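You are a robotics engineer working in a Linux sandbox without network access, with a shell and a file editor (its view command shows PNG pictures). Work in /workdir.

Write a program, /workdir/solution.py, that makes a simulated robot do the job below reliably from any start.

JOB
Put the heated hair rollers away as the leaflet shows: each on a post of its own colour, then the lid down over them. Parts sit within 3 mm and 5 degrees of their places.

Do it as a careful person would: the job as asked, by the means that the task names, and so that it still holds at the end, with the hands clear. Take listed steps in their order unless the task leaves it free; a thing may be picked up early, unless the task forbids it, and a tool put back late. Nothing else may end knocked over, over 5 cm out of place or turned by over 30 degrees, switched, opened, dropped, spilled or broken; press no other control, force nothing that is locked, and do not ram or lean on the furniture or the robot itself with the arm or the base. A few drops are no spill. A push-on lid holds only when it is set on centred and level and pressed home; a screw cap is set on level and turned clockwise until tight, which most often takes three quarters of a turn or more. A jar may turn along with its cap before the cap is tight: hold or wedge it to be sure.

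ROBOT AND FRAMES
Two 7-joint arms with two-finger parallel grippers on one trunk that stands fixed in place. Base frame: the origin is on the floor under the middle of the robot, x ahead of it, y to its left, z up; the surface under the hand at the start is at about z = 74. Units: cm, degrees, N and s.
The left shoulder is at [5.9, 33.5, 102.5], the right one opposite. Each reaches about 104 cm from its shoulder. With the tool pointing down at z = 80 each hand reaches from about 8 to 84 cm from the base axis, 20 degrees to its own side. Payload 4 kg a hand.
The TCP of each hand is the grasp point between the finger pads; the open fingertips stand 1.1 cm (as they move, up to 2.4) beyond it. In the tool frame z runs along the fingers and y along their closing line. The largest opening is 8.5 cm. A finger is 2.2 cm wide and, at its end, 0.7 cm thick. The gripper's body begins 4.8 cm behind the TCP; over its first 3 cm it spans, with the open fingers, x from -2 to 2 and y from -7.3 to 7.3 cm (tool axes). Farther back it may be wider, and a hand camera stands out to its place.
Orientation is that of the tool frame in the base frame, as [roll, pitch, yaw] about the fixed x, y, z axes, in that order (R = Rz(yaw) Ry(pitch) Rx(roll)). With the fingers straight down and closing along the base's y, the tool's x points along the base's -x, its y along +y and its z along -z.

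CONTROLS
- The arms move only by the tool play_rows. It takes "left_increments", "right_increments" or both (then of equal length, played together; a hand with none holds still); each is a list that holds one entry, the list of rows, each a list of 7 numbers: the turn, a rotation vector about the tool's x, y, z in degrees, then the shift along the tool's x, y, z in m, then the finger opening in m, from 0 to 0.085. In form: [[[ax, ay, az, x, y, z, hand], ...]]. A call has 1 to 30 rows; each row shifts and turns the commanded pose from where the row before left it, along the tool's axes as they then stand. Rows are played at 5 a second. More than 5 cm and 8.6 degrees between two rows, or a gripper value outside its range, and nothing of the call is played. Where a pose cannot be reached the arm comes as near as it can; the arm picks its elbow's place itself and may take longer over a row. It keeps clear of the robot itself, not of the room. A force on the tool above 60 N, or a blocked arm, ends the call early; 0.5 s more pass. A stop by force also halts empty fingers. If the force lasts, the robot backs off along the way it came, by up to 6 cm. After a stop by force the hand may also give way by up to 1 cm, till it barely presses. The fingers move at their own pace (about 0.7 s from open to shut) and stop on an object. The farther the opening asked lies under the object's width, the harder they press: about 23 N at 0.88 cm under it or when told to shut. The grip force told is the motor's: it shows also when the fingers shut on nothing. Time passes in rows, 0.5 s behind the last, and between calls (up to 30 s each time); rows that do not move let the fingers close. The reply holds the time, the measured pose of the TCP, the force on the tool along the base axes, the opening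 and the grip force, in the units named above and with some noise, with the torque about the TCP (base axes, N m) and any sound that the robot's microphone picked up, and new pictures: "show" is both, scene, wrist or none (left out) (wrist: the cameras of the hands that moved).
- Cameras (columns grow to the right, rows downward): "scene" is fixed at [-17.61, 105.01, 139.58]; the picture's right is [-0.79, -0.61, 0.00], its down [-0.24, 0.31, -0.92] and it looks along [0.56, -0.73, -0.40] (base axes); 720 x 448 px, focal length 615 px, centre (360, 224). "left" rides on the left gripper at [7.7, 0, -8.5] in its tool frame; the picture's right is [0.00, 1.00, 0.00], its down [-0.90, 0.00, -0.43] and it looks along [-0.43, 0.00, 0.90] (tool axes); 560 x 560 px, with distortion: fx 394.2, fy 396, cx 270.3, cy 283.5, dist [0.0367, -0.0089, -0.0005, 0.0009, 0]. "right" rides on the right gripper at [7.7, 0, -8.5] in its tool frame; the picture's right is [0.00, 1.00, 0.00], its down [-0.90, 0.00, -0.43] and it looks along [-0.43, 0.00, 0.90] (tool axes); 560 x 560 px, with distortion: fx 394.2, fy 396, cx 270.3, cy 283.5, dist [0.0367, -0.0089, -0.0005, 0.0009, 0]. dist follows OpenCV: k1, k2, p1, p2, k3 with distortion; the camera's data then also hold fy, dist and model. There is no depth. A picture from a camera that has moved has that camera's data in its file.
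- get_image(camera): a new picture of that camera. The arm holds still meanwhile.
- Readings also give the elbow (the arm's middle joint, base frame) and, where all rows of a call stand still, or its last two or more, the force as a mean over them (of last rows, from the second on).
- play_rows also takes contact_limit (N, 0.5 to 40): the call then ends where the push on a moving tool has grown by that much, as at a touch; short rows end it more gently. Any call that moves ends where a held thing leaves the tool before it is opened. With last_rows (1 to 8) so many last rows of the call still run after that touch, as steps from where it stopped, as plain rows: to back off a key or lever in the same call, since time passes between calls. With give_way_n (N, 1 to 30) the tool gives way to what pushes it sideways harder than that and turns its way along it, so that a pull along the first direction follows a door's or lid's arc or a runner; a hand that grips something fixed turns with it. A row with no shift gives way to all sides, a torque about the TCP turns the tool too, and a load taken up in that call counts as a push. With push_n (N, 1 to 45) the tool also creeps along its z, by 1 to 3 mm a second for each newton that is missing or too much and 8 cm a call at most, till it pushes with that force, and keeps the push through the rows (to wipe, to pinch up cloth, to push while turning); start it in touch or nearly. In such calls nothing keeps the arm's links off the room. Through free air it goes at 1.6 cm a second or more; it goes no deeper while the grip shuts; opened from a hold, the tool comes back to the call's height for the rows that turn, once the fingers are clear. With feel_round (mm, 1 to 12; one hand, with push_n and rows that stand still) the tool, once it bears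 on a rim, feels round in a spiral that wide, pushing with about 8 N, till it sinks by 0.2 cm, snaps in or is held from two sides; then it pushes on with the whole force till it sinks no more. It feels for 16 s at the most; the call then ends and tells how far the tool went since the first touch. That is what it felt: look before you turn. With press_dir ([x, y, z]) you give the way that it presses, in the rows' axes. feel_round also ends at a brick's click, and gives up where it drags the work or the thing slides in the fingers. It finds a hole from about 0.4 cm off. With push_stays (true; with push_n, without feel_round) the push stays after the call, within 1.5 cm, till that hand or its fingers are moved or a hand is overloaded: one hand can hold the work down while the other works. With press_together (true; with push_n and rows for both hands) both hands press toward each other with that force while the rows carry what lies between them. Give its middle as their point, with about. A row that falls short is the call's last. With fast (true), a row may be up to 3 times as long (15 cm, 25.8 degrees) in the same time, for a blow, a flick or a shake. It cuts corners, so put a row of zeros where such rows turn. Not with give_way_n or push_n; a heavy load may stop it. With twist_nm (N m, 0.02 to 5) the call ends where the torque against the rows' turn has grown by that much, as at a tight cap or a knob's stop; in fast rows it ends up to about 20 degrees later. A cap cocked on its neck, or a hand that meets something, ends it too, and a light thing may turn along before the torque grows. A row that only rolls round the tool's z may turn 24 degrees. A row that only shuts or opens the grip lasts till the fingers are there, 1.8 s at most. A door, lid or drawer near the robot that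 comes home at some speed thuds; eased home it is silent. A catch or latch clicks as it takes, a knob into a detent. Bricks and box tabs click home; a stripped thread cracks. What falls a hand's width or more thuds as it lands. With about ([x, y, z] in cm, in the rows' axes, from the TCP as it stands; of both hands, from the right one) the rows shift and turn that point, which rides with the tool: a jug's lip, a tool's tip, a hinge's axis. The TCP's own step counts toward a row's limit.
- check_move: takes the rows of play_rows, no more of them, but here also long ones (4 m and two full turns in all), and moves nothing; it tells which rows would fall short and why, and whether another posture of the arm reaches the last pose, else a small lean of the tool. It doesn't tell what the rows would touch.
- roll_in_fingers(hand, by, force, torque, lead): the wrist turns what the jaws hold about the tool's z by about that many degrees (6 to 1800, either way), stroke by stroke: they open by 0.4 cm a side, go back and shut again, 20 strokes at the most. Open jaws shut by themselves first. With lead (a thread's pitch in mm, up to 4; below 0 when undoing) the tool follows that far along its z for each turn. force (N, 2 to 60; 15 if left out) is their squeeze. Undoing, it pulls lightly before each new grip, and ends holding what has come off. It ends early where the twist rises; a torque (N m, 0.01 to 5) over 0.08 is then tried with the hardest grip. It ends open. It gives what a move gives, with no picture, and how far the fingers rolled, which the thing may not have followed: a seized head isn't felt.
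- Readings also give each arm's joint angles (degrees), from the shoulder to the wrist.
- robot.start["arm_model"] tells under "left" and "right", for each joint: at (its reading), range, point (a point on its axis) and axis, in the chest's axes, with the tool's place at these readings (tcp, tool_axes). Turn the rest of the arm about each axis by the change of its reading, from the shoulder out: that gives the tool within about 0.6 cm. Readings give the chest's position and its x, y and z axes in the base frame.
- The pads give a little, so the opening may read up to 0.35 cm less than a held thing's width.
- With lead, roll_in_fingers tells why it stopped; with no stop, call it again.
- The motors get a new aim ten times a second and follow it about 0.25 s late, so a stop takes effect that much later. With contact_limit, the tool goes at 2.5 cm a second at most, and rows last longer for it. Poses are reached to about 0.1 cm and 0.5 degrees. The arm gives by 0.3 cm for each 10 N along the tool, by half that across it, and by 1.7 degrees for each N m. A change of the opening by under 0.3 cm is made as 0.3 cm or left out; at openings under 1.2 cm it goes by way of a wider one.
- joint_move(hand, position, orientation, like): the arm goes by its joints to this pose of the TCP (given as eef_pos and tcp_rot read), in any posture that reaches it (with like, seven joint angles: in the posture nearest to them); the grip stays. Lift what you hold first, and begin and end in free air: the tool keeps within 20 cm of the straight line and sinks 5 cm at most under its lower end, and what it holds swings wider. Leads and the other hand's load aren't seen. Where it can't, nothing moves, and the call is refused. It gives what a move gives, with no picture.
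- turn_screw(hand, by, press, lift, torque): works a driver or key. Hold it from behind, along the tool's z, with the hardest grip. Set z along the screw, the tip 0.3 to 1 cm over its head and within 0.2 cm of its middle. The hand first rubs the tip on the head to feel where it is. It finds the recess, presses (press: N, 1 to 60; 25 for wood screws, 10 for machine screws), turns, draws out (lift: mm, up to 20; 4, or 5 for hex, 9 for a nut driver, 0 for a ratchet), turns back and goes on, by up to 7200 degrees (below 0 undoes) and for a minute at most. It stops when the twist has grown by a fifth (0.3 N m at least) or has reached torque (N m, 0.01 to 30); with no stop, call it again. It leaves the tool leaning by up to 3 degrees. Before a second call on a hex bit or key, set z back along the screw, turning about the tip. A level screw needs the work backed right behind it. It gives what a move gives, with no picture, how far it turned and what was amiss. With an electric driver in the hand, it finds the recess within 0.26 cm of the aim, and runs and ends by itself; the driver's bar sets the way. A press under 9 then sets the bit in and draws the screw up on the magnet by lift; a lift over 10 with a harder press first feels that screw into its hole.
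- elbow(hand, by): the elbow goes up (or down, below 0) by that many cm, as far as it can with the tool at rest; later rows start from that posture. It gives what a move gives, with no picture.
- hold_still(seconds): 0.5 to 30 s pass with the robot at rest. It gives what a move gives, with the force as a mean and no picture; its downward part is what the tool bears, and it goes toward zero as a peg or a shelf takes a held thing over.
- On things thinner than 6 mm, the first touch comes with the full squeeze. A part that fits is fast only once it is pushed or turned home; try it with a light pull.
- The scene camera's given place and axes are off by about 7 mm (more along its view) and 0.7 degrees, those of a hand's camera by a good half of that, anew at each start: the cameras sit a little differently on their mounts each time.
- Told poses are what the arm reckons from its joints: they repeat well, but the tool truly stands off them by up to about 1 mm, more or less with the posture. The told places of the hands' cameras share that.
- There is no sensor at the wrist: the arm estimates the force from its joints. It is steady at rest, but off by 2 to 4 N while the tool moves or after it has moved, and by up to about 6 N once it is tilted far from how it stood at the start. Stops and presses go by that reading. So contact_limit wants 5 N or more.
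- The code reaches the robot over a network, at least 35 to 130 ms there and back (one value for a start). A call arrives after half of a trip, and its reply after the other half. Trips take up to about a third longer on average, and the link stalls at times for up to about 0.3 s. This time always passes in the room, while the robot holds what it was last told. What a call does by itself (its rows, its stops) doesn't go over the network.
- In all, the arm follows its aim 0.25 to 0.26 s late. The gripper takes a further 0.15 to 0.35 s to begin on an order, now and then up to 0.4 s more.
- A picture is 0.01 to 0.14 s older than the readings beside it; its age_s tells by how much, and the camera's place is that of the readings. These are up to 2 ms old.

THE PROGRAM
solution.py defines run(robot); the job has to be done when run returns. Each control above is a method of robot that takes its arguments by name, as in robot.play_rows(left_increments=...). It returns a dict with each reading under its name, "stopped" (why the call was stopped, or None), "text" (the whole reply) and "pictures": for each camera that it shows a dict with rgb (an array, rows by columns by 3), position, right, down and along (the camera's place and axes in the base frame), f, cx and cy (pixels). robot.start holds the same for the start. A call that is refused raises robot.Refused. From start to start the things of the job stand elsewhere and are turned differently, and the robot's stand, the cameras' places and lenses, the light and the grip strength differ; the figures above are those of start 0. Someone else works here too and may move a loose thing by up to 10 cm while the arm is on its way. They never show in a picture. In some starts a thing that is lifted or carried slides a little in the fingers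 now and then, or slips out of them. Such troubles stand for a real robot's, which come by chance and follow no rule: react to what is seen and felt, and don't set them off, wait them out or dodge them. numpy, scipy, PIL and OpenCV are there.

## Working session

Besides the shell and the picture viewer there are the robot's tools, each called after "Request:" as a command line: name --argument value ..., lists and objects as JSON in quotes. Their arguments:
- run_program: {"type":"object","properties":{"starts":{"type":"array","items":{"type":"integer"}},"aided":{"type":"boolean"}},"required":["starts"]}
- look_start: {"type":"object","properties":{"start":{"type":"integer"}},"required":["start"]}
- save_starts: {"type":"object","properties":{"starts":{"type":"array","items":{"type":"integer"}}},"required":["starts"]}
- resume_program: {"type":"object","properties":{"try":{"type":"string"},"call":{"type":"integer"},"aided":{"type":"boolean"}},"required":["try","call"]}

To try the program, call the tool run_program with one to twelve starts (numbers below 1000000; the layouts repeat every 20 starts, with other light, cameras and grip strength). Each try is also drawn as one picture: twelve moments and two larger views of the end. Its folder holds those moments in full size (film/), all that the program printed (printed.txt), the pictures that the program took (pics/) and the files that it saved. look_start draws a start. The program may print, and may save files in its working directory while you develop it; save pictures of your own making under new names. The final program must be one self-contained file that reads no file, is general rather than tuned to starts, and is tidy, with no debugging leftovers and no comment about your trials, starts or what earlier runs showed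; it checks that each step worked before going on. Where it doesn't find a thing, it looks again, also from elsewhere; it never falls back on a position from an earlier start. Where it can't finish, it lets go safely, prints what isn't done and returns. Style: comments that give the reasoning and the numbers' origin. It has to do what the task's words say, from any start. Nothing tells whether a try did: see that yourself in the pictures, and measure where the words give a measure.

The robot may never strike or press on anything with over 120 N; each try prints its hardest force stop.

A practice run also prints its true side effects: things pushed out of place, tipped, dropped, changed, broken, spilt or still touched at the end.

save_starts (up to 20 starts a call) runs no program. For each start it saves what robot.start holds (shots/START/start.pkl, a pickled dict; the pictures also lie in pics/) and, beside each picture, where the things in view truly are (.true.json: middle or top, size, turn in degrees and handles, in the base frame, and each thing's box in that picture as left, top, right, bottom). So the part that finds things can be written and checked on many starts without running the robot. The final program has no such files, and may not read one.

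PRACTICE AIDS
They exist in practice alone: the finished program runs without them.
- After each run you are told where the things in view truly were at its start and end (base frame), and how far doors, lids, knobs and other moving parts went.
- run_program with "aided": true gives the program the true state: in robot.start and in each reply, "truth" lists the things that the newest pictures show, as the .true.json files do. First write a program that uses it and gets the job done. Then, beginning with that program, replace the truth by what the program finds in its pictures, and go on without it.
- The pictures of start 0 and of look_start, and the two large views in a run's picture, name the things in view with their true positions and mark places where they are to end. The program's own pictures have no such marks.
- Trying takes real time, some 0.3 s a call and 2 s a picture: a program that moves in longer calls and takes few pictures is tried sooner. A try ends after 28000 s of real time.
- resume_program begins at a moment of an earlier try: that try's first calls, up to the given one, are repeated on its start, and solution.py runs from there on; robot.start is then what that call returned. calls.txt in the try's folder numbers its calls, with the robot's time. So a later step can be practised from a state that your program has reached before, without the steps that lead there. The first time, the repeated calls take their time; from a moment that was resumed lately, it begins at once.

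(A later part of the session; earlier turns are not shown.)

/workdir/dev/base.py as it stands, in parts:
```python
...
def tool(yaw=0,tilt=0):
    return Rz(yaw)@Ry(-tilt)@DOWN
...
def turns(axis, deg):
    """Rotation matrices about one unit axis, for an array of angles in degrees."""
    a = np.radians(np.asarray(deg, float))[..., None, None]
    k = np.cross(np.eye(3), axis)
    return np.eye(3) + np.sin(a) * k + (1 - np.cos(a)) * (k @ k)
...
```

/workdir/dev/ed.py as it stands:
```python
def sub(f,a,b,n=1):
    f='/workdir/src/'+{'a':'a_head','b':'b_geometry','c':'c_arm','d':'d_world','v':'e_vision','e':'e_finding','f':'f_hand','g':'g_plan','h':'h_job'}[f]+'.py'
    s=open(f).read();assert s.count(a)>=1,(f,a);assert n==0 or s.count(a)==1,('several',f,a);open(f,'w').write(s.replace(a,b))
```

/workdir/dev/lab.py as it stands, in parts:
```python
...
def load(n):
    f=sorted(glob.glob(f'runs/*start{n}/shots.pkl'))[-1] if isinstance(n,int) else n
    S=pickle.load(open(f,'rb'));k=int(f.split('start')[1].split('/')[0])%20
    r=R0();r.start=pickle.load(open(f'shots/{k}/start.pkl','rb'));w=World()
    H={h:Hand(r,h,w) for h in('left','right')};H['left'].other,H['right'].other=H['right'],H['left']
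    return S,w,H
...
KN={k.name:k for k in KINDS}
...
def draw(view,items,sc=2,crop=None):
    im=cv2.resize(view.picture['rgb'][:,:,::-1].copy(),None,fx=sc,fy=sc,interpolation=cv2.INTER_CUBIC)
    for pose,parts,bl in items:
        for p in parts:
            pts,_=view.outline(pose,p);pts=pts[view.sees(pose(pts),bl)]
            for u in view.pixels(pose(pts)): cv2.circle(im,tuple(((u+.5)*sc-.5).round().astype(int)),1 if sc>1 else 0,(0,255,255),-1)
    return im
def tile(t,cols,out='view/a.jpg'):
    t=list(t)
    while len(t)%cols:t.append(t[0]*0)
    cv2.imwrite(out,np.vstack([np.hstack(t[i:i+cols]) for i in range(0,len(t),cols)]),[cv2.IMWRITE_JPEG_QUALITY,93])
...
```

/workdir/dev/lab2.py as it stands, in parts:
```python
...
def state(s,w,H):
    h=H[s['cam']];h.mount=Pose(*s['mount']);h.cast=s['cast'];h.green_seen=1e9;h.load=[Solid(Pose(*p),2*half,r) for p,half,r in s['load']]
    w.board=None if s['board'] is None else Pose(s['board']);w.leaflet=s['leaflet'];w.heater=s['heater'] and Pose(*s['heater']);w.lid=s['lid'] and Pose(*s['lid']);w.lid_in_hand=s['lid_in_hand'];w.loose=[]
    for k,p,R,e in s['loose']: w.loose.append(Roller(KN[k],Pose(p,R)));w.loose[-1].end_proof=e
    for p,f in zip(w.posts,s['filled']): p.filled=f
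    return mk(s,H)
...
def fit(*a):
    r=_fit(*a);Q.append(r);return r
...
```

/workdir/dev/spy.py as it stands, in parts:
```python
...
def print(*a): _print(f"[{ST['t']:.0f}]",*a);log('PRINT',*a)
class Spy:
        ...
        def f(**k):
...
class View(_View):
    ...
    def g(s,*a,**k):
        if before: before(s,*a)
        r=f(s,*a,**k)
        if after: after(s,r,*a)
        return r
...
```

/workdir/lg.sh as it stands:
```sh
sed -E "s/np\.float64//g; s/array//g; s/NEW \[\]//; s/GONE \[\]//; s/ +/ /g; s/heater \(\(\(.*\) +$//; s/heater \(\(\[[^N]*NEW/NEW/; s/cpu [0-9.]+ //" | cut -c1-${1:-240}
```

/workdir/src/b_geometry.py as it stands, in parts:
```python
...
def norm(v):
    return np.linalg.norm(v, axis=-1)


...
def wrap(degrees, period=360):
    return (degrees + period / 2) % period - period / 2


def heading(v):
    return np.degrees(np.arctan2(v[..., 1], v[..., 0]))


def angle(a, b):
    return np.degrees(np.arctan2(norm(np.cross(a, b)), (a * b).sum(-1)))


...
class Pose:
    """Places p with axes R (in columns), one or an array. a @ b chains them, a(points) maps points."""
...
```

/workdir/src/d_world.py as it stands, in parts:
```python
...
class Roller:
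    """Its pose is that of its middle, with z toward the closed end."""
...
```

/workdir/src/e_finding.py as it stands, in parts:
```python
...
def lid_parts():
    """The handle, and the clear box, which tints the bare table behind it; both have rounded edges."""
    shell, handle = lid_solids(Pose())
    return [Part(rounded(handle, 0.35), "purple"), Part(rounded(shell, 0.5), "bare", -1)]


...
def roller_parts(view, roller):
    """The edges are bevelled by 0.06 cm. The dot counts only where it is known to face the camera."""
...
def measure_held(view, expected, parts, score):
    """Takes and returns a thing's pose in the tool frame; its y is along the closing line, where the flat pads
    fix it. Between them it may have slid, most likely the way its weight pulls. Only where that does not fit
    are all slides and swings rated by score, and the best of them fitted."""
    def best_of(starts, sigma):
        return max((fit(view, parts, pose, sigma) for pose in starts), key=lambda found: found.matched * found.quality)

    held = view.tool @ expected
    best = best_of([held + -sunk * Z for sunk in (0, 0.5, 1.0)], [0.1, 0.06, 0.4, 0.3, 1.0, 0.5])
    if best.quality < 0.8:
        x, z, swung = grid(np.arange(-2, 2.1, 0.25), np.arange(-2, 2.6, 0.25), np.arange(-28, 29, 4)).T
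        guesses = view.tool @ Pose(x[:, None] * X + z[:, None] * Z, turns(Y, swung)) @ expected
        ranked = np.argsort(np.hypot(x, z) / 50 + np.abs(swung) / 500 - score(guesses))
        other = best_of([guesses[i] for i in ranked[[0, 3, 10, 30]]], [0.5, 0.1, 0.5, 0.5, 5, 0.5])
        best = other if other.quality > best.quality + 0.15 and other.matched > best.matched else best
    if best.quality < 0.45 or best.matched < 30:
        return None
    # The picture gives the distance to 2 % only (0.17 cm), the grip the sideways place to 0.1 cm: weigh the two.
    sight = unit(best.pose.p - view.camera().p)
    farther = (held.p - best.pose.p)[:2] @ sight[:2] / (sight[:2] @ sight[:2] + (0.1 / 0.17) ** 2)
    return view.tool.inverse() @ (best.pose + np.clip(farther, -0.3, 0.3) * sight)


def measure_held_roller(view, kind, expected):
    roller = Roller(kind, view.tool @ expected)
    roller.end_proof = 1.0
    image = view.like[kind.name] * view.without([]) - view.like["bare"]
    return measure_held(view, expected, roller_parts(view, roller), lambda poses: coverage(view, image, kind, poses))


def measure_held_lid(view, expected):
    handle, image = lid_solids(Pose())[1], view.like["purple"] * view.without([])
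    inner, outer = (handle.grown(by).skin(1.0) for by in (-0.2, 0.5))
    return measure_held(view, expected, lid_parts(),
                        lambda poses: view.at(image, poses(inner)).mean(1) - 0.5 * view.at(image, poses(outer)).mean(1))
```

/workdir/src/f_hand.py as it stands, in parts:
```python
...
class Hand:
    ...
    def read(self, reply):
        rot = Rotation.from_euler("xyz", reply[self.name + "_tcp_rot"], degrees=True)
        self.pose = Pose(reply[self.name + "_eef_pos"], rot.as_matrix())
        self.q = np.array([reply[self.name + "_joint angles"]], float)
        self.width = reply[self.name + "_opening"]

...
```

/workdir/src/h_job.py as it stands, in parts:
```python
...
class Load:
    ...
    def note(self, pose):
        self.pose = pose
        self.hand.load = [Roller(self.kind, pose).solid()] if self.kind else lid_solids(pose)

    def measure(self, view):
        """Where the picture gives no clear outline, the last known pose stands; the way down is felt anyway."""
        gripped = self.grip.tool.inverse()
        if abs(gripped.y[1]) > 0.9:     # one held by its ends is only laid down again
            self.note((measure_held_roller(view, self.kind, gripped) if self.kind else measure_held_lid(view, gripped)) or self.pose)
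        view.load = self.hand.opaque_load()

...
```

```bash
cd /workdir && ls -la runs/*/shots.pkl; sed -n '685,800p' runs/010_start71/log.txt | grep -v "   steer" | bash lg.sh 200
```

```text
-rw-r--r-- 1 agent agent 17957391 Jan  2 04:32 runs/002_start0/shots.pkl
-rw-r--r-- 1 agent agent 36750695 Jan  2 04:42 runs/004_start15/shots.pkl
-rw-r--r-- 1 agent agent 15137307 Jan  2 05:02 runs/005_start0/shots.pkl
-rw-r--r-- 1 agent agent  7823129 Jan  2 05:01 runs/005_start2/shots.pkl
-rw-r--r-- 1 agent agent 40873352 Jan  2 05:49 runs/006_start21/shots.pkl
-rw-r--r-- 1 agent agent 40440004 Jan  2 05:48 runs/006_start23/shots.pkl
-rw-r--r-- 1 agent agent 34814240 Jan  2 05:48 runs/006_start26/shots.pkl
-rw-r--r-- 1 agent agent 36678944 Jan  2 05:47 runs/006_start34/shots.pkl
-rw-r--r-- 1 agent agent 40403516 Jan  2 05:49 runs/006_start39/shots.pkl
-rw-r--r-- 1 agent agent 33897844 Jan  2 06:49 runs/008_start44/shots.pkl
-rw-r--r-- 1 agent agent 39957669 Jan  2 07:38 runs/010_start60/shots.pkl
-rw-r--r-- 1 agent agent 39303769 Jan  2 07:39 runs/010_start62/shots.pkl
-rw-r--r-- 1 agent agent 40443068 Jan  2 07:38 runs/010_start69/shots.pkl
 c574 977.4 play_ l n=1 [53.16, 23.86, 85.72] [179.4, 0.1, -59.3] F [-1.0, -0.5, 1.3] w 2.84 [ 8 35 -5 95 3 51 46] 
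 c575 978.6 play_ l n=3 [53.19, 23.83, 95.76] [179.4, 0.0, -59.2] F [-0.9, -0.6, -0.9] w 2.84 [ 7 28 -6 86 2 66 46] 
view 120 onto_post left ['heater'] posts [3, 6, 7, 10, 11, 12] rollers 0 missing 0 heater (([58.68, 15.01, 75.13]), 0.3) 
 c578 982.0 play_ l n=7 [61.14, 10.83, 103.41] [179.9, 0.1, -79.8] F [0.8, -0.7, -0.9] w 2.84 [ 18 42 -10 47 7 91 54] 
view 121 look_at left ['heater'] posts [0, 1, 2, 4, 5, 6, 7, 8, 9, 10] rollers 0 missing 0 heater (([58.63, 14.97, 75.05]), 0.0) 
 c581 987.0 play_ l n=15 [61.13, 19.11, 103.39] [-180.0, 0.2, 10.0] F [0.3, -0.6, 1.2] w 2.84 [ 18 37 8 56 -5 88 -21] 
view 122 look_at left ['heater'] posts [0, 1, 2, 3, 4, 5, 6, 7, 8, 11, 12] rollers 0 missing 0 heater (([58.66, 14.95, 75.05]), 0.1) 
== lid
 c584 989.3 play_ l n=1 [61.14, 19.13, 103.37] [-180.0, 0.2, 9.9] F [0.4, -0.6, 1.1] w 2.84 [ 18 37 8 56 -5 88 -21] 
 c585 992.1 play_ l n=11 [63.21, 47.77, 95.98] [-180.0, 0.2, 38.9] F [-0.2, -0.8, 0.1] w 2.84 [ -7 43 17 60 -12 79 -17] 
view 123 take left ['lid'] posts [] rollers 0 missing 0 heater (([58.66, 14.95, 75.05]), 0.1) 
 c588 995.9 play_ l n=2 8.0 [63.33, 47.43, 90.92] [-179.9, 0.2, 38.8] F [-0.5, 0.5, 2.1] w 2.84 [ -6 45 16 65 -12 71 -17] 
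view 124 take left ['lid'] posts [] rollers 0 missing 0 heater (([58.66, 14.95, 75.05]), 0.1) 
 c591 999.7 play_ l n=2 8.0 [63.24, 47.41, 86.02] [179.9, 0.0, 39.2] F [0.1, -1.6, 0.8] w 2.84 [ -6 48 16 70 -13 64 -16] 
 c592 1000.9 play_ l n=1 [63.25, 47.42, 86.03] [179.8, -0.3, 39.2] F [0.0, -0.7, 2.5] w 1.6 [ -6 47 16 70 -13 64 -16] 
taken [63.34 47.39 75. ] err[ 0.02 -0.01 -0. ] tilt 0
 c593 1002.1 play_ l n=24 [63.34, 47.34, 97.07] [179.7, -0.6, 39.2] F [-0.6, -2.2, 0.3] w 0.0 [ -7 42 16 60 -11 79 -18] ['stopped in row 4 (left hand): the held thing left the tool; the commanded pose
PRINT the lid has left the fingers; planning anew
 c594 1003.3 play_ l n=1 [63.33, 47.3, 97.1] [179.6, -0.8, 39.2] F [-0.2, 0.9, 0.6] w 0.59 [ -6 42 16 60 -11 79 -18] 
 c595 1005.2 play_ l n=3 [63.25, 47.33, 106.98] [179.7, -0.6, 39.2] F [0.0, -1.3, 1.3] w 0.59 [ -8 41 16 43 -11 96 -20] 
 c596 1009.7 play_ l n=20 [63.36, 47.37, 105.92] [-179.9, 0.0, -79.9] F [-0.5, -0.1, 0.5] w 0.59 [-17 42 -7 44 5 95 92] 
view 125 look_at left ['lid'] posts [] rollers 0 missing 0 heater (([58.66, 14.95, 75.05]), 0.1) 
 c599 1015.0 play_ l n=13 [61.04, 10.88, 103.4] [-179.9, 0.0, -79.9] F [-0.3, -1.2, 0.3] w 0.59 [18 42 -9 48 6 91 55] 
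view 126 look_at left ['heater'] posts [0, 1, 2, 4, 5, 8, 9, 10, 11] rollers 0 missing 0 heater (([58.65, 14.99, 75.03]), -0.0) 
 c602 1020.0 play_ l n=15 [61.05, 19.24, 103.4] [179.9, 0.0, 10.2] F [0.5, -0.4, 1.7] w 0.59 [ 19 37 11 56 -7 87 -20] 
view 127 look_at left ['heater'] posts [0, 1, 2, 3, 4, 5, 6, 7, 8, 9, 12] rollers 0 missing 0 heater (([58.69, 14.96, 75.07]), 0.1) 
== lid
 c605 1022.7 play_ l n=1 [61.05, 19.23, 103.39] [179.9, 0.0, 10.1] F [0.7, -0.4, 1.7] w 2.81 [ 19 37 11 56 -7 87 -20] 
 c606 1026.2 play_ l n=11 [63.35, 47.3, 95.93] [-179.9, 0.1, 39.0] F [-0.5, -1.4, -0.7] w 2.81 [ -6 43 18 60 -12 79 -17] 
view 128 take left ['lid'] posts [] rollers 0 missing 0 heater (([58.69, 14.96, 75.07]), 0.1) 
 c609 1030.0 play_ l n=2 8.0 [63.32, 47.05, 90.86] [-179.9, 0.2, 38.9] F [0.3, -1.7, 1.7] w 2.81 [ -6 45 17 66 -13 71 -17] 
view 129 take left ['lid'] posts [] rollers 0 missing 0 heater (([58.69, 14.96, 75.07]), 0.1) 
 c612 1033.9 play_ l n=2 8.0 [63.35, 47.11, 85.9] [179.9, -0.2, 39.0] F [-0.6, -0.4, 0.8] w 2.81 [ -6 48 16 70 -14 64 -16] 
 c613 1035.0 play_ l n=1 [63.34, 47.11, 86.0] [179.9, -0.2, 39.5] F [-0.6, -0.2, 1.0] w 1.6 [ -6 48 17 70 -14 64 -16] 
taken [63.4 47.09 75.01] err[ 0.09 -0.01 0.01] tilt 0
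 c614 1040.4 play_ l n=24 [58.63, 15.01, 98.01] [-179.9, 0.1, -89.7] F [-0.7, -0.4, -1.3] w 1.6 [ 12 37 -13 67 8 77 65] 
held: slid [0. 0. 0.] swung 0.0 err[0.05 0.04 0.64] tilt 1
view 130 lower left ['heater'] posts [] rollers 0 missing 1 heater (([58.68, 14.98, 75.09]), -0.1) 
 c617 1044.8 play_ l n=2 8.0 [58.57, 15.03, 91.49] [-179.7, -0.3, -90.1] F [0.5, -1.3, -0.5] w 1.6 [ 12 40 -13 74 9 66 65] 
held: slid [0. 0. 0.] swung 0.0 err[-0.02 0.11 0.64] tilt 0
view 131 lower left ['heater'] posts [] rollers 0 missing 1 heater (([58.68, 14.99, 75.1 ]), -0.1) 
 c620 1046.8 play_ l n=1 8.0 [58.57, 15.04, 91.5] [-179.7, -0.3, -90.2] F [0.5, -1.2, -0.6] w 1.6 [ 12 40 -13 74 9 66 65] 
 c621 1048.5 play_ l n=3 8.0 [58.6, 15.16, 90.02] [-179.8, -0.5, -90.1] F [0.0, -2.2, -0.5] w 1.6 [ 11 41 -13 76 9 64 65] ["stopped in row 3 (left hand): the force on the tool changed by as much as wa
short 0.52
 c622 1050.1 play_ l n=5 [58.66, 15.11, 98.05] [-179.8, -0.6, -90.1] F [-0.1, -2.2, -0.9] w 1.6 [ 11 37 -14 67 8 76 66] 
held: slid [0. 0. 0.] swung 0.0 err[0.08 0.06 0.55] tilt 0
view 132 lower left ['heater'] posts [] rollers 0 missing 1 heater (([58.67, 14.98, 75.09]), 0.0) 
 c625 1054.5 play_ l n=2 8.0 [58.62, 14.99, 91.52] [-179.8, -0.6, -90.1] F [-0.5, -0.7, -1.3] w 1.6 [ 11 40 -13 74 9 66 65] 
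held: slid [0. 0. 0.] swung 0.0 err[0.03 0.03 0.55] tilt 0
view 133 lower left ['heater'] posts [] rollers 0 missing 1 heater (([58.7 , 14.99, 75.1 ]), -0.1) 
 c628 1056.5 play_ l n=1 8.0 [58.57, 15.16, 91.5] [-179.4, -0.1, -90.0] F [0.0, -1.0, -1.4] w 1.6 [ 12 40 -13 75 9 66 65] 
 c629 1058.2 play_ l n=3 8.0 [58.63, 15.11, 89.98] [-179.9, -0.4, -90.0] F [-0.6, -0.9, 0.3] w 1.6 [ 11 41 -13 75 9 64 65] ["stopped in row 3 (left hand): the force on the tool changed by as much as w
short 0.49
 c630 1059.8 play_ l n=5 [58.79, 15.03, 98.13] [-179.7, -0.3, -90.1] F [0.7, -0.8, -1.8] w 1.6 [ 11 37 -14 66 8 77 66] 
held: slid [0. 0. 0.] swung 0.0 err[0.03 0.1 0.63] tilt 0
view 134 lower left ['heater'] posts [] rollers 0 missing 1 heater (([58.68, 14.99, 75.1 ]), -0.0) 
 c633 1064.2 play_ l n=2 8.0 [58.84, 15.13, 91.55] [-179.7, -0.3, -90.1] F [0.3, -0.5, -0.5] w 1.6 [ 11 40 -14 74 9 67 65] 
held: slid [0. 0. 0.] swung 0.0 err[0.07 0.08 0.58] tilt 0
view 135 lower left ['heater'] posts [] rollers 0 missing 1 heater (([58.68, 14.97, 75.09]), -0.1) 
 c636 1066.2 play_ l n=1 8.0 [58.84, 15.11, 91.51] [-179.7, -0.3, -90.1] F [0.2, -0.6, -0.9] w 1.6 [ 11 40 -14 74 9 67 65] 
 c637 1067.8 play_ l n=3 8.0 [58.68, 15.08, 90.03] [180.0, -0.3, -89.9] F [-0.8, -1.7, -0.3] w 1.6 [ 11 41 -14 75 10 65 64] ["stopped in row 3 (left hand): the force on the tool changed by as much as 
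short 0.54
 c638 1069.3 play_ l n=5 [58.54, 15.1, 98.22] [-179.6, -0.4, -90.3] F [0.0, -1.4, -1.9] w 1.6 [ 11 37 -14 67 9 76 66] 
held: slid [0. 0. 0.] swung 0.0 err[0.07 0.05 0.6 ] tilt 0
view 136 lower left ['heater'] posts [] rollers 0 missing 1 heater (([58.71, 15. , 75.11]), -0.0) 
 c641 1073.8 play_ l n=2 8.0 [58.41, 15.02, 91.52] [-179.6, -0.4, -90.3] F [0.1, -1.2, -0.7] w 1.6 [ 11 40 -14 75 10 66 65] 
held: slid [0. 0. 0.] swung 0.0 err[0.09 0.1 0.56] tilt 0
view 137 lower left ['heater'] posts [] rollers 0 missing 1 heater (([58.67, 14.98, 75.1 ]), -0.1) 
 c644 1075.8 play_ l n=1 8.0 [58.44, 15.04, 91.48] [-179.6, -0.4, -89.8] F [-0.6, -1.2, -1.2] w 1.6 [ 11 40 -14 75 10 66 64] 
 c645 1077.4 play_ l n=3 8.0 [58.45, 15.11, 89.99] [-179.6, -0.4, -89.9] F [-0.7, 0.2, 0.2] w 1.6 [ 11 41 -14 76 10 64 64] ["stopped in row 3 (left hand): the force on the tool changed by as much as w
short 0.49
 c646 1079.0 play_ l n=5 [58.53, 15.33, 98.12] [-179.7, -0.4, -90.3] F [0.2, -1.8, -0.6] w 1.6 [ 11 37 -15 68 9 76 66] 
held: slid [0. 0. 0.] swung 0.0 err[0.05 0.08 0.61] tilt 0
view 138 lower left ['heater'] posts [] rollers 0 missing 1 heater (([58.67, 14.99, 75.1 ]), -0.0) 
 c649 1083.5 play_ l n=2 8.0 [58.59, 15.26, 91.5] [-179.7, -0.3, -89.9] F [0.8, -0.8, -0.2] w 1.6 [ 11 40 -14 74 10 66 64] 
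held: slid [0. 0. 0.] swung 0.0 err[0.12 0.01 0.55] tilt 0
view 139 lower left ['heater'] posts [] rollers 0 missing 1 heater (([58.68, 14.96, 75.12]), -0.1) 
 c652 1085.4 play_ l n=1 8.0 [58.59, 15.25, 91.48] [-179.7, -0.4, -89.9] F [0.8, -1.2, -0.6] w 1.6 [ 11 40 -14 74 10 66 64] 
 c653 1087.1 play_ l n=3 8.0 [58.61, 15.23, 90.0] [-179.7, -0.4, -89.9] F [-0.1, -1.2, -0.3] w 1.6 [ 11 41 -14 76 10 64 64] ["stopped in row 3 (left hand): the force on the tool changed by as much as 
short 0.48
 c654 1088.7 play_ l n=5 [58.59, 14.85, 98.13] [-179.7, -0.4, -90.4] F [0.2, -1.0, -1.1] w 1.6 [ 11 37 -15 67 9 76 65] 
held: slid [0. 0. 0.] swung 0.0 err[0.02 0.02 0.63] tilt 0
view 140 lower left ['heater'] posts [] rollers 0 missing 1 heater (([58.67, 14.97, 75.08]), -0.0) 
 c657 1093.2 play_ l n=2 8.0 [58.56, 14.88, 91.5] [-179.7, -0.4, -89.9] F [1.0, -1.0, -0.8] w 1.6 [ 11 40 -15 74 10 66 64] 
held: slid [0. 0. 0.] swung 0.0 err[0.08 0.04 0.62] tilt 0
view 141 lower left ['heater'] posts [] rollers 0 missing 1 heater (([58.69, 14.99, 75.1 ]), -0.1) 
 c660 1095.2 play_ l n=1 8.0 [58.66, 14.9, 91.42] [-179.8, -0.4, -89.8] F [0.4, -1.3, -0.7] w 1.6 [ 11 40 -15 74 10 67 64] 
 c661 1096.8 play_ l n=3 8.0 [58.61, 15.03, 89.99] [-179.8, -0.2, -90.1] F [-1.0, 0.5, -0.3] w 1.6 [ 11 41 -15 75 10 65 64] ["stopped in row 3 (left hand): the force on the tool changed by as much as 
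short 0.49
PRINT the lid does not go down; planning anew
 c662 1097.8 play_ l n=2 8.0 [58.63, 15.0, 90.01] [-179.8, -0.1, -90.1] F [-0.8, 1.3, -0.9] w 1.6 [ 11 41 -14 75 10 65 64] ["stopped in row 1 (left hand): the force on the tool changed by as much as w
 c663 1098.9 play_ l n=1 [58.64, 14.78, 90.02] [-179.8, -0.2, -90.6] F [0.1, -1.5, -0.2] w 2.24 [ 11 41 -15 75 11 65 64] 
 c664 1100.1 play_ l n=3 [58.55, 14.86, 99.98] [-179.8, -0.2, -90.6] F [-0.1, -0.5, -1.5] w 2.24 [ 11 37 -16 64 9 80 65] 
 c665 1103.0 play_ l n=12 [63.4, 47.21, 105.91] [-179.7, -0.2, -80.5] F [0.5, -1.4, -0.5] w 2.24 [-18 42 -12 44 8 95 91] 
```

View /workdir/runs/010_start71/film.png

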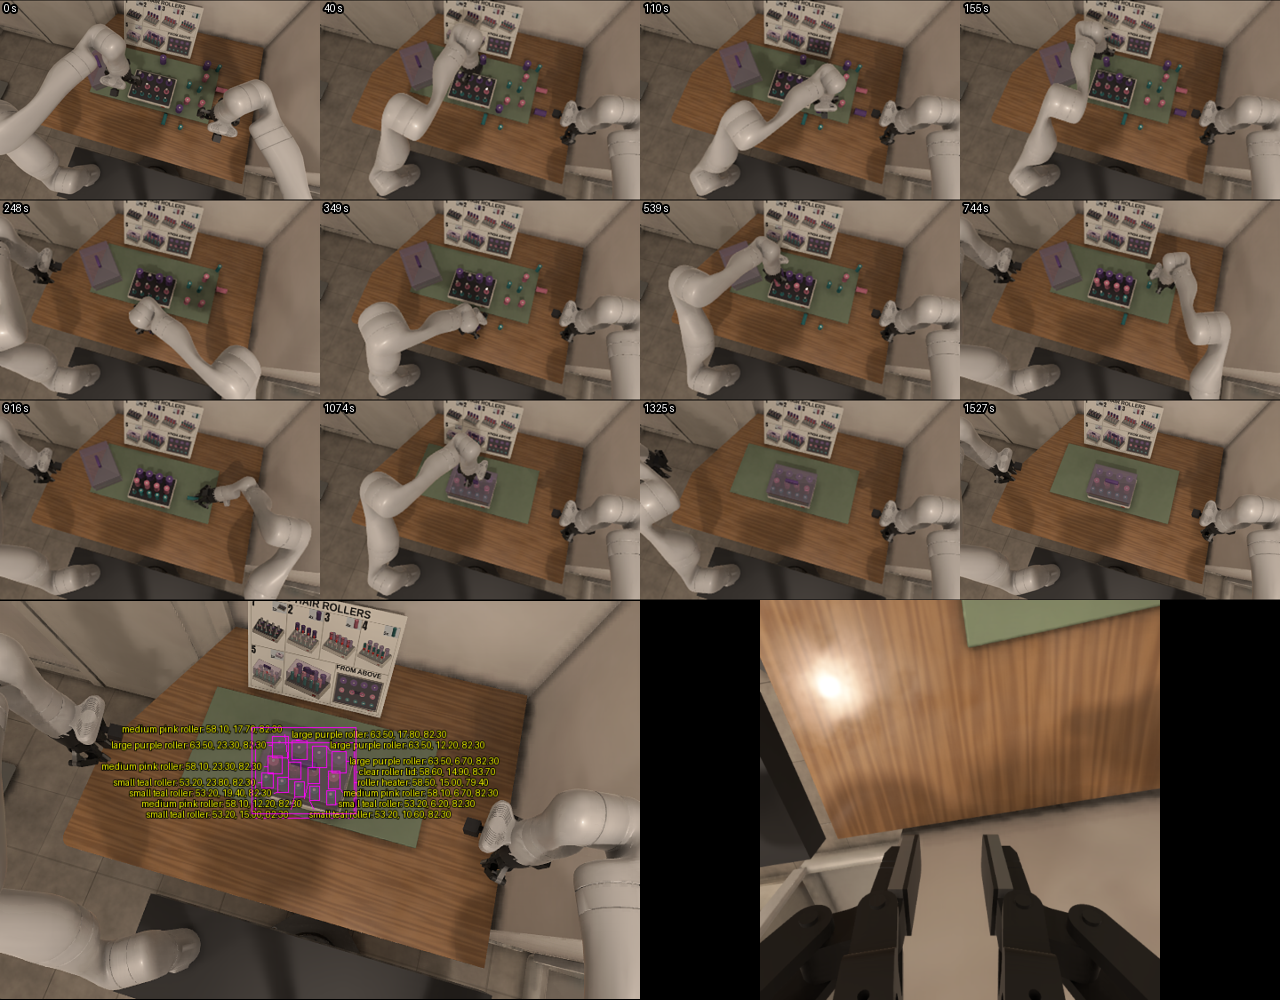

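```bash
cd /workdir && for f in runs/0{08,09,10}*/log.txt; do echo $f; grep -B2 "held thing left" $f | grep -v "^--" | bash lg.sh 130 | sed -E 's/F \[.*\] w/w/' | grep -v "^view\|steer\|^taken\|^held"; done | cut -c1-150
```

```text
runs/008_start41/log.txt
 c244 446.7 play_ l n=1 [36.47, 12.34, 77.07] [-179.9, 25.2, -121.3] w 3.79 [ 40 43 -18 116 52 47 22] 
 c245 448.7 play_ l n=5 [36.43, 12.38, 90.16] [-179.8, 25.1, -121.2] w 0.28 [ 34 28 -26 110 38 64 39] ['stopp
runs/008_start44/log.txt
runs/009_start43/log.txt
runs/009_start45/log.txt
 c118 237.4 play_ l n=1 [39.78, 8.33, 80.51] [179.8, -0.3, -89.9] w 3.8 [ 17 38 -27 110 26 38 30] 
 c119 238.9 play_ l n=14 [39.74, 8.32, 92.93] [179.9, -0.4, -89.9] w 0.0 [ 12 26 -34 101 16 58 38] ['stopped in
 c185 352.9 play_ r n=30 [37.99, 24.59, 91.11] [-130.1, -10.9, -30.1] w 3.75 [ 27 59 -68 108 -58 -59 2] 
 c186 355.2 play_ r n=13 [40.39, 29.18, 92.03] [-140.0, -57.7, 12.8] w 1.63 [ 31 58 -51 109 -27 -52 32] ['heard
runs/009_start47/log.txt
runs/009_start50/log.txt
runs/009_start53/log.txt
 c107 191.9 play_ r n=1 [41.82, -11.1, 77.11] [179.6, 23.0, 177.3] w 3.76 [ 21 42 -31 129 98 36 42] 
 c108 197.1 play_ r n=23 [41.9, 28.06, 92.41] [154.4, -50.3, 116.2] w 0.56 [ 19 52 -47 95 33 -1 33] ['heard: thu
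runs/009_start59/log.txt
runs/010_start60/log.txt
runs/010_start62/log.txt
runs/010_start66/log.txt
 c470 786.0 play_ l n=1 [63.99, 54.09, 85.96] [179.9, 0.2, 71.0] w 1.6 [-10 52 23 62 -19 69 -39] 
 c471 787.3 play_ l n=15 [63.98, 54.17, 97.72] [179.7, 0.0, 71.0] w 0.0 [-11 47 24 50 -17 86 -42] ['stopped in
runs/010_start68/log.txt
 c54 112.3 play_ r n=1 [70.72, -11.59, 81.47] [-179.9, -15.2, -0.3] w 3.75 [ 13 54 -15 68 25 47 -36] 
 c55 113.8 play_ r n=13 [70.62, -11.36, 93.27] [-180.0, -14.8, 0.3] w 0.0 [ 12 48 -19 59 23 63 -32] ['stopped 
 c280 480.0 play_ r n=1 [52.3, -23.97, 76.81] [-179.8, -0.2, 86.0] w 2.97 [ 12 43 1 101 -2 36 77] 
 c281 485.4 play_ r n=5 [52.27, -23.93, 90.58] [-179.8, -0.2, 85.9] w 0.0 [12 30 2 94 -2 56 77] ['heard: thud'
 c302 522.9 play_ r n=1 [39.09, -25.03, 76.83] [-180.0, 0.0, 104.8] w 2.97 [ 12 34 -1 126 2 20 89] 
 c303 530.2 play_ r n=30 [40.2, -23.4, 98.86] [-179.9, 0.1, 44.9] w 0.0 [ 18 10 3 106 -1 64 30] ['heard: thud'
runs/010_start69/log.txt
runs/010_start71/log.txt
 c164 290.7 play_ l n=5 [35.01, 7.97, 94.1] [-179.8, 24.9, -127.9] w 3.81 [ 24 32 -52 104 46 78 34] 
 c165 297.5 joint l n=0 [45.1, 53.63, 95.51] [179.7, -62.5, -78.7] w 1.28 [-65 54 -20 74 -31 96 134] ['heard: t
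 c187 348.7 play_ l n=4 8.0 [35.9, 9.2, 82.14] [-179.9, -0.1, -38.5] w 5.12 [ 31 30 -10 116 10 34 -9] ['stopped
 c513 872.2 play_ r n=3 8.0 [59.99, -5.96, 88.58] [-179.9, -55.0, 90.0] w 0.0 [ 11 51 16 87 -74 73 134] ['stop
 c592 1000.9 play_ l n=1 [63.25, 47.42, 86.03] [179.8, -0.3, 39.2] w 1.6 [ -6 47 16 70 -13 64 -16] 
 c593 1002.1 play_ l n=24 [63.34, 47.34, 97.07] [179.7, -0.6, 39.2] w 0.0 [ -7 42 16 60 -11 79 -18] ['stopped 
```

```bash
cd /workdir && for f in runs/0{08,09,10}*/log.txt; do echo $f; sed -n '/== lid/,$p' $f | grep -E "^held|^short|lid result" | head -5 | bash lg.sh 130; done; sed -n '800,$p' runs/010_start71/log.txt | grep -v "^  c" | bash lg.sh 150 | head -20
```

```text
runs/008_start41/log.txt
held: slid [0. 0. 0.] swung 0.0 err[-0.11 0.12 0.12] tilt 0
held: slid [0. 0. 0.] swung 0.0 err[-0.06 0.12 0.11] tilt 0
short 0.05
lid result True [-0.04 -0.04 3.4 ]
runs/008_start44/log.txt
held: slid [0. 0. 0.] swung 0.0 err[0.02 0.02 0.07] tilt 0
held: slid [0. 0. 0.] swung 0.0 err[-0.02 0.02 0.09] tilt 0
short -0.01
lid result True [-0.07 -0.11 3.34]
runs/009_start43/log.txt
held: slid [0. 0. 0.] swung 0.0 err[-0.03 -0.08 -0.03] tilt 0
held: slid [0. 0. 0.] swung 0.0 err[-0.07 -0.04 -0.01] tilt 0
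short -0.09
lid result True [0. 0.12 3.39]
runs/009_start45/log.txt
held: slid [0. 0. 0.] swung 0.0 err[ 0.03 -0.05 0.06] tilt 0
held: slid [0. 0. 0.] swung 0.0 err[ 0.04 -0.05 0. ] tilt 0
short -0.05
lid result True [-0.08 0.04 3.31]
runs/009_start47/log.txt
held: slid [0. 0. 0.] swung 0.0 err[ 0.05 -0.01 0.02] tilt 0
held: slid [0. 0. 0.] swung 0.0 err[0.03 0.1 0.06] tilt 0
short -0.07
lid result True [-0.04 -0.02 3.31]
runs/009_start50/log.txt
held: slid [0. 0. 0.] swung 0.0 err[0.01 0.07 0.06] tilt 1
held: slid [0. 0. 0.] swung 0.0 err[ 0. 0.09 -0.02] tilt 0
short -0.08
lid result True [-0.04 -0.05 3.34]
runs/009_start53/log.txt
held: slid [0. 0. 0.] swung 0.0 err[-0.06 -0.08 0.02] tilt 0
held: slid [0. 0. 0.] swung 0.0 err[0.01 0.01 0.05] tilt 0
short -0.04
lid result True [-0.07 -0.04 3.38]
runs/009_start59/log.txt
held: slid [0. 0. 0.] swung 0.0 err[ 0. -0.1 -0.01] tilt 0
held: slid [0. 0. 0.] swung 0.0 err[-0.02 -0.06 -0.01] tilt 0
short -0.01
lid result True [-0.01 0.1 3.37]
runs/010_start60/log.txt
held: slid [0. 0. 0.] swung 0.0 err[ 0.04 0.04 -0.04] tilt 0
held: slid [0. 0. 0.] swung 0.0 err[-0. -0.01 0.06] tilt 0
short -0.10
lid result True [-0.02 0.12 3.32]
runs/010_start62/log.txt
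held: slid [0. 0. 0.] swung 0.0 err[-0.04 -0.02 0.01] tilt 0
held: slid [0. 0. 0.] swung 0.0 err[ 0.03 -0. 0.05] tilt 1
short -0.08
lid result True [-0.03 0.03 3.28]
runs/010_start66/log.txt
held: slid [0. 0. 0.] swung 0.0 err[0. 0.04 0. ] tilt 0
held: slid [0. 0. 0.] swung 0.0 err[ 0.04 -0.02 -0.07] tilt 0
short -0.14
lid result True [-0.08 0.02 3.35]
runs/010_start68/log.txt
held: slid [0. 0. 0.] swung 0.0 err[0.01 0.09 0.05] tilt 0
held: slid [0. 0. 0.] swung 0.0 err[ 0. 0.11 -0.02] tilt 0
short -0.06
lid result True [-0.07 0.03 3.36]
runs/010_start69/log.txt
held: slid [0. 0. 0.] swung 0.0 err[ 0.04 -0.02 0.07] tilt 0
held: slid [0. 0. 0.] swung 0.0 err[ 0.01 -0.04 0.05] tilt 0
short -0.03
lid result True [-0.05 0.02 3.33]
runs/010_start71/log.txt
held: slid [0. 0. 0.] swung 0.0 err[0.05 0.04 0.64] tilt 1
held: slid [0. 0. 0.] swung 0.0 err[-0.02 0.11 0.64] tilt 0
short 0.52
held: slid [0. 0. 0.] swung 0.0 err[0.08 0.06 0.55] tilt 0
held: slid [0. 0. 0.] swung 0.0 err[0.03 0.03 0.55] tilt 0
view 142 look_at left [] posts [] rollers 0 missing 1 heater (([58.69, 14.99, 75.1 ]), -0.1) 
view 143 look_at left [] posts [] rollers 0 missing 1 heater (([58.69, 14.99, 75.1 ]), -0.1) 
view 144 look_at left [] posts [] rollers 0 missing 1 heater (([58.69, 14.99, 75.1 ]), -0.1) 
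view 145 look_at left [] posts [] rollers 0 missing 1 heater (([58.69, 14.99, 75.1 ]), -0.1) 
view 146 look_at left [] posts [] rollers 0 missing 1 heater (([58.69, 14.99, 75.1 ]), -0.1) 
view 147 look_at left ['heater'] posts [4] rollers 0 missing 1 heater (([58.66, 14.98, 75.06]), 0.0) 
view 148 look_at left ['heater'] posts [] rollers 0 missing 1 heater (([58.73, 14.97, 75.01]), 0.1) 
view 149 look_at right [] posts [] rollers 0 missing 1 heater (([58.73, 14.97, 75.01]), 0.1) 
view 150 look_at right [] posts [] rollers 0 missing 1 heater (([58.73, 14.97, 75.01]), 0.1) 
view 151 look_at right [] posts [] rollers 0 missing 1 heater (([58.73, 14.97, 75.01]), 0.1) 
view 152 look_at right [] posts [] rollers 0 missing 1 heater (([58.73, 14.97, 75.01]), 0.1) 
view 153 look_at left [] posts [] rollers 0 missing 1 heater (([58.73, 14.97, 75.01]), 0.1) 
view 154 look_at left [] posts [] rollers 0 missing 1 heater (([58.73, 14.97, 75.01]), 0.1) 
view 155 look_at left [] posts [] rollers 0 missing 1 heater (([58.73, 14.97, 75.01]), 0.1) 
view 156 look_at left [] posts [] rollers 0 missing 1 heater (([58.73, 14.97, 75.01]), 0.1) 
view 157 look_at left [] posts [] rollers 0 missing 1 heater (([58.73, 14.97, 75.01]), 0.1) 
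view 158 look_at left ['heater'] posts [7] rollers 0 missing 1 heater (([58.67, 15.01, 75.1 ]), 0.1) 
view 159 look_at left ['heater'] posts [] rollers 0 missing 1 heater (([58.75, 14.97, 75.05]), 0.1) 
view 160 look_at right [] posts [] rollers 0 missing 1 heater (([58.75, 14.97, 75.05]), 0.1) 
view 161 look_at right [] posts [] rollers 0 missing 1 heater (([58.75, 14.97, 75.05]), 0.1) 
```

```bash
cd /workdir && grep -n "CLEAR" src/*.py | cut -c1-170; export OMP_NUM_THREADS=1; python - <<'E'
import pickle
S=pickle.load(open('runs/010_start60/shots.pkl','rb'))
print([(i,s['tag']) for i,s in enumerate(S) if s['lid_in_hand']]); print(S[-1]['truth'][:2])
E
```

```text
src/a_head.py:30:CLEAR = TABLE + 13.0                    # 1.4 cm over the tallest thing, the lid's handle
src/d_world.py:110:        owner, index = np.nonzero(points[..., 2] < CLEAR + 1)
src/f_hand.py:90:        return tools + np.maximum(0, CLEAR + extra - lowest)[..., None] * Z
src/f_hand.py:157:        if lowest.min() < min(CLEAR, lowest[0]) - 0.7 or self.arm.freedom(q[1:]).min() < 2 or not self.safe(q):
src/f_hand.py:225:        high = tools.raised_to(CLEAR + 7)
src/f_hand.py:231:            if all(len(self.stands(tool)) for tool in (tools[i], high[i], backed_off(tools[i]).raised_to(CLEAR + 3))):
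src/h_job.py:173:        tool = tools[self.approach(hand, tools, costs, backed_off, lambda tool: tool.raised_to(CLEAR + 7))]
src/h_job.py:220:            if hand.opening == 0 or low < CLEAR - 1:
[(93, 'lower'), (94, 'lower')]
[{'name': 'roller heater', 'centre': [58.5, 10.0, 79.4], 'size': [24.4, 17.4, 8.8], 'yaw': -90.0, 'tilt': 0, 'foot_top_z': [75.0, 83.8]}, {'name': 'large purple roller', 'centre': [63.5, 12.8, 82.3], 'size': [3.8, 3.8, 6.2], 'yaw': 171.0, 'tilt': 0, 'foot_top_z': [79.2, 85.4]}]
```

```bash
cd /workdir && cat > /tmp/e.py <<'E'
exec(open('/workdir/dev/ed.py').read())
sub('e','''    """Takes and returns a thing's pose in the tool frame; its y is along the closing line, where the flat pads
    fix it. Between them it may have slid, most likely the way its weight pulls. Only where that does not fit
    are all slides and swings rated by score, and the best of them fitted."""
    def best_of(starts, sigma):
        return max((fit(view, parts, pose, sigma) for pose in starts), key=lambda found: found.matched * found.quality)

    held = view.tool @ expected
    best = best_of([held + -sunk * Z for sunk in (0, 0.5, 1.0)], [0.1, 0.06, 0.4, 0.3, 1.0, 0.5])
''','''    """Takes and returns a thing's pose in the tool frame. The flat pads fix it along the closing line; between
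    them it may have slid and swung, most likely the way its weight pulls. Only where that does not fit
    are all slides and swings rated by score, and the best of them fitted."""
    def best_of(starts, slide, swung):
        fixed = np.abs(expected.R[1]) > 0.7
        sigma = np.append(np.where(fixed, 0.06, slide), np.where(fixed, swung, 0.4))
        return max((fit(view, parts, pose, sigma) for pose in starts), key=lambda found: found.matched * found.quality)

    held = view.tool @ expected
    best = best_of([held + -sunk * Z for sunk in (0, 0.5, 1.0)], np.where(np.abs(held.R[2]) > 0.7, 0.4, 0.1), 1.0)
''')
sub('e','[0.5, 0.1, 0.5, 0.5, 5, 0.5])','0.5, 5.0)')
sub('h','''        if abs(gripped.y[1]) > 0.9:     # one held by its ends is only laid down again
            self.note((measure_held_roller(view, self.kind, gripped) if self.kind else measure_held_lid(view, gripped)) or self.pose)
''','''        self.note((measure_held_roller(view, self.kind, gripped) if self.kind else measure_held_lid(view, gripped)) or self.pose)
''')
E
python /tmp/e.py; cat > dev/m4.py <<'E'
# held things: error against the truth; also with the expected pose put off on purpose
exec(open('dev/lab2.py').read())
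t=[]
for n in eval(sys.argv[1]):
    S,w,H=load(n)
    for i,s in enumerate(S):
        if 'held' not in s: continue
        k,p,R=s['held'];g=Pose(p,R)
        if k and abs(g.y[1])>.9: continue
        v=state(s,w,H)
        for off in (Pose(),Pose((0,0,-.6)),Pose((0,0,-1.2)),Pose((.8,0,-.3),turns(Y,6))):
            Q.clear();r=measure_held_roller(v,KN[k],off@g) if k else measure_held_lid(v,off@g)
            if r is None: print(n,i,k,'None',[(int(f.matched),round(float(f.quality),2)) for f in Q]);continue
            P=v.tool@r;c=P(5.3*Z*(not k));T=min((x for x in s['truth'] if (k or 'lid') in x['name']),key=lambda x:norm(c-x['centre']))
            print(n,i,k,off.p,'err',c-T['centre'],f"tilt {angle(P.z,Z):.1f}/{T['tilt']} yaw {wrap(heading(P.y)-T['yaw'],180):.1f}",[(int(f.matched),round(float(f.quality),2)) for f in Q])
            if not off.p.any() and len(t)<4: t.append(draw(v,[(P,roller_parts(v,Roller(KN[k],P)) if k else lid_parts(),[])],sc=1))
tile(t,2)
E
export OMP_NUM_THREADS=1; python dev/m4.py "[60,62,69,44]"
```

```text
60 93 None [0. 0. 0.] err [0.05 0.01 0.01] tilt 0.2/0 yaw 0.1 [(115, 0.89), (116, 0.9), (116, 0.9)]
60 93 None [ 0.   0.  -0.6] err [0.05 0.01 0.01] tilt 0.2/0 yaw 0.1 [(114, 0.89), (114, 0.89), (115, 0.89)]
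60 93 None [ 0.   0.  -1.2] err [0.05 0.01 0.01] tilt 0.2/0 yaw 0.1 [(84, 0.76), (115, 0.91), (115, 0.89)]
60 93 None [ 0.8  0.  -0.3] err [ 0.05 -1.87  0.08] tilt 0.4/0 yaw 0.1 [(76, 0.6), (76, 0.58), (73, 0.57), (40, 0.28), (42, 0.29), (42, 0.29), (41, 0.28)]
60 94 None [0. 0. 0.] err [ 0.04 -0.03  0.04] tilt 0.5/0 yaw 0.0 [(107, 0.85), (104, 0.83), (107, 0.84)]
60 94 None [ 0.   0.  -0.6] err [ 0.04 -0.03  0.04] tilt 0.5/0 yaw 0.0 [(108, 0.85), (107, 0.85), (106, 0.84)]
60 94 None [ 0.   0.  -1.2] err [ 0.   -0.06  0.09] tilt 0.4/0 yaw 0.0 [(114, 0.9), (108, 0.85), (107, 0.85)]
60 94 None [ 0.8  0.  -0.3] err [ 0.04 -1.85  0.15] tilt 0.8/0 yaw -0.1 [(73, 0.6), (76, 0.59), (74, 0.56), (41, 0.28), (40, 0.27), (41, 0.35), (39, 0.27)]
62 99 None [0. 0. 0.] err [-0.06  0.06 -0.  ] tilt 0.4/0 yaw 0.5 [(97, 0.82), (97, 0.82), (97, 0.82)]
62 99 None [ 0.   0.  -0.6] err [-0.06  0.06 -0.  ] tilt 0.4/0 yaw 0.5 [(97, 0.82), (97, 0.82), (97, 0.82)]
62 99 None [ 0.   0.  -1.2] err [-0.06  0.06 -0.  ] tilt 0.4/0 yaw 0.5 [(96, 0.83), (97, 0.82), (97, 0.82)]
62 99 None [ 0.8  0.  -0.3] err [-0.05  1.85  0.14] tilt 0.6/0 yaw 0.2 [(48, 0.41), (64, 0.53), (62, 0.51), (39, 0.26), (41, 0.27), (42, 0.27), (38, 0.25)]
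62 100 None [0. 0. 0.] err [0.01 0.06 0.04] tilt 0.2/1 yaw 0.5 [(110, 0.93), (110, 0.93), (111, 0.93)]
62 100 None [ 0.   0.  -0.6] err [0.01 0.06 0.03] tilt 0.2/1 yaw 0.4 [(110, 0.93), (110, 0.93), (110, 0.93)]
62 100 None [ 0.   0.  -1.2] err [0.01 0.06 0.03] tilt 0.3/1 yaw 0.4 [(60, 0.57), (110, 0.93), (110, 0.93)]
62 100 None [ 0.8  0.  -0.3] err [-0.    1.73  0.25] tilt 1.1/1 yaw 0.1 [(39, 0.34), (70, 0.58), (72, 0.57), (37, 0.24), (39, 0.25), (38, 0.25), (38, 0.25)]
69 97 None [0. 0. 0.] err [ 0.08 -0.    0.03] tilt 0.1/0 yaw -0.2 [(114, 0.91), (113, 0.9), (114, 0.9)]
69 97 None [ 0.   0.  -0.6] err [ 0.08 -0.    0.03] tilt 0.1/0 yaw -0.2 [(115, 0.91), (113, 0.9), (115, 0.91)]
69 97 None [ 0.   0.  -1.2] err [ 0.07 -0.01  0.03] tilt 0.1/0 yaw -0.2 [(80, 0.75), (115, 0.91), (113, 0.9)]
69 97 None [ 0.8  0.  -0.3] err [0.11 0.08 0.31] tilt 0.3/0 yaw -0.3 [(83, 0.66), (79, 0.63), (78, 0.6), (44, 0.29), (117, 0.91), (115, 0.9), (116, 0.91)]
69 98 None [0. 0. 0.] err [ 0.03 -0.01  0.03] tilt 0.4/0 yaw 0.2 [(122, 0.96), (122, 0.95), (120, 0.95)]
69 98 None [ 0.   0.  -0.6] err [ 0.03 -0.01  0.03] tilt 0.4/0 yaw 0.2 [(121, 0.96), (122, 0.97), (122, 0.96)]
69 98 None [ 0.   0.  -1.2] err [ 0.03 -0.01  0.03] tilt 0.4/0 yaw 0.2 [(121, 0.96), (122, 0.96), (123, 0.97)]
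69 98 None [ 0.8  0.  -0.3] err [0.07 0.08 0.3 ] tilt 0.5/0 yaw 0.2 [(83, 0.68), (81, 0.63), (82, 0.64), (123, 0.96), (123, 0.96), (40, 0.27), (122, 0.96)]
44 84 None [0. 0. 0.] err [0.03 0.05 0.04] tilt 0.2/0 yaw -0.1 [(122, 0.96), (123, 0.96), (123, 0.96)]
44 84 None [ 0.   0.  -0.6] err [0.03 0.05 0.04] tilt 0.2/0 yaw -0.1 [(123, 0.96), (123, 0.96), (123, 0.96)]
44 84 None [ 0.   0.  -1.2] err [0.03 0.05 0.04] tilt 0.2/0 yaw -0.1 [(124, 0.97), (122, 0.96), (122, 0.96)]
44 84 None [ 0.8  0.  -0.3] err [0.03 1.97 0.09] tilt 0.3/0 yaw -0.1 [(86, 0.68), (85, 0.66), (86, 0.65), (43, 0.29), (44, 0.3), (36, 0.29), (36, 0.3)]
44 85 None [0. 0. 0.] err [-0.03  0.04  0.06] tilt 0.2/0 yaw -0.1 [(124, 0.95), (124, 0.95), (124, 0.95)]
44 85 None [ 0.   0.  -0.6] err [-0.03  0.04  0.06] tilt 0.2/0 yaw -0.1 [(123, 0.95), (123, 0.95), (124, 0.95)]
44 85 None [ 0.   0.  -1.2] err [-0.03  0.04  0.06] tilt 0.2/0 yaw -0.1 [(122, 0.95), (124, 0.95), (124, 0.95)]
44 85 None [ 0.8  0.  -0.3] err [-0.02  0.16  0.36] tilt 0.2/0 yaw -0.1 [(89, 0.7), (87, 0.66), (81, 0.62), (41, 0.27), (44, 0.3), (36, 0.24), (123, 0.95)]
```

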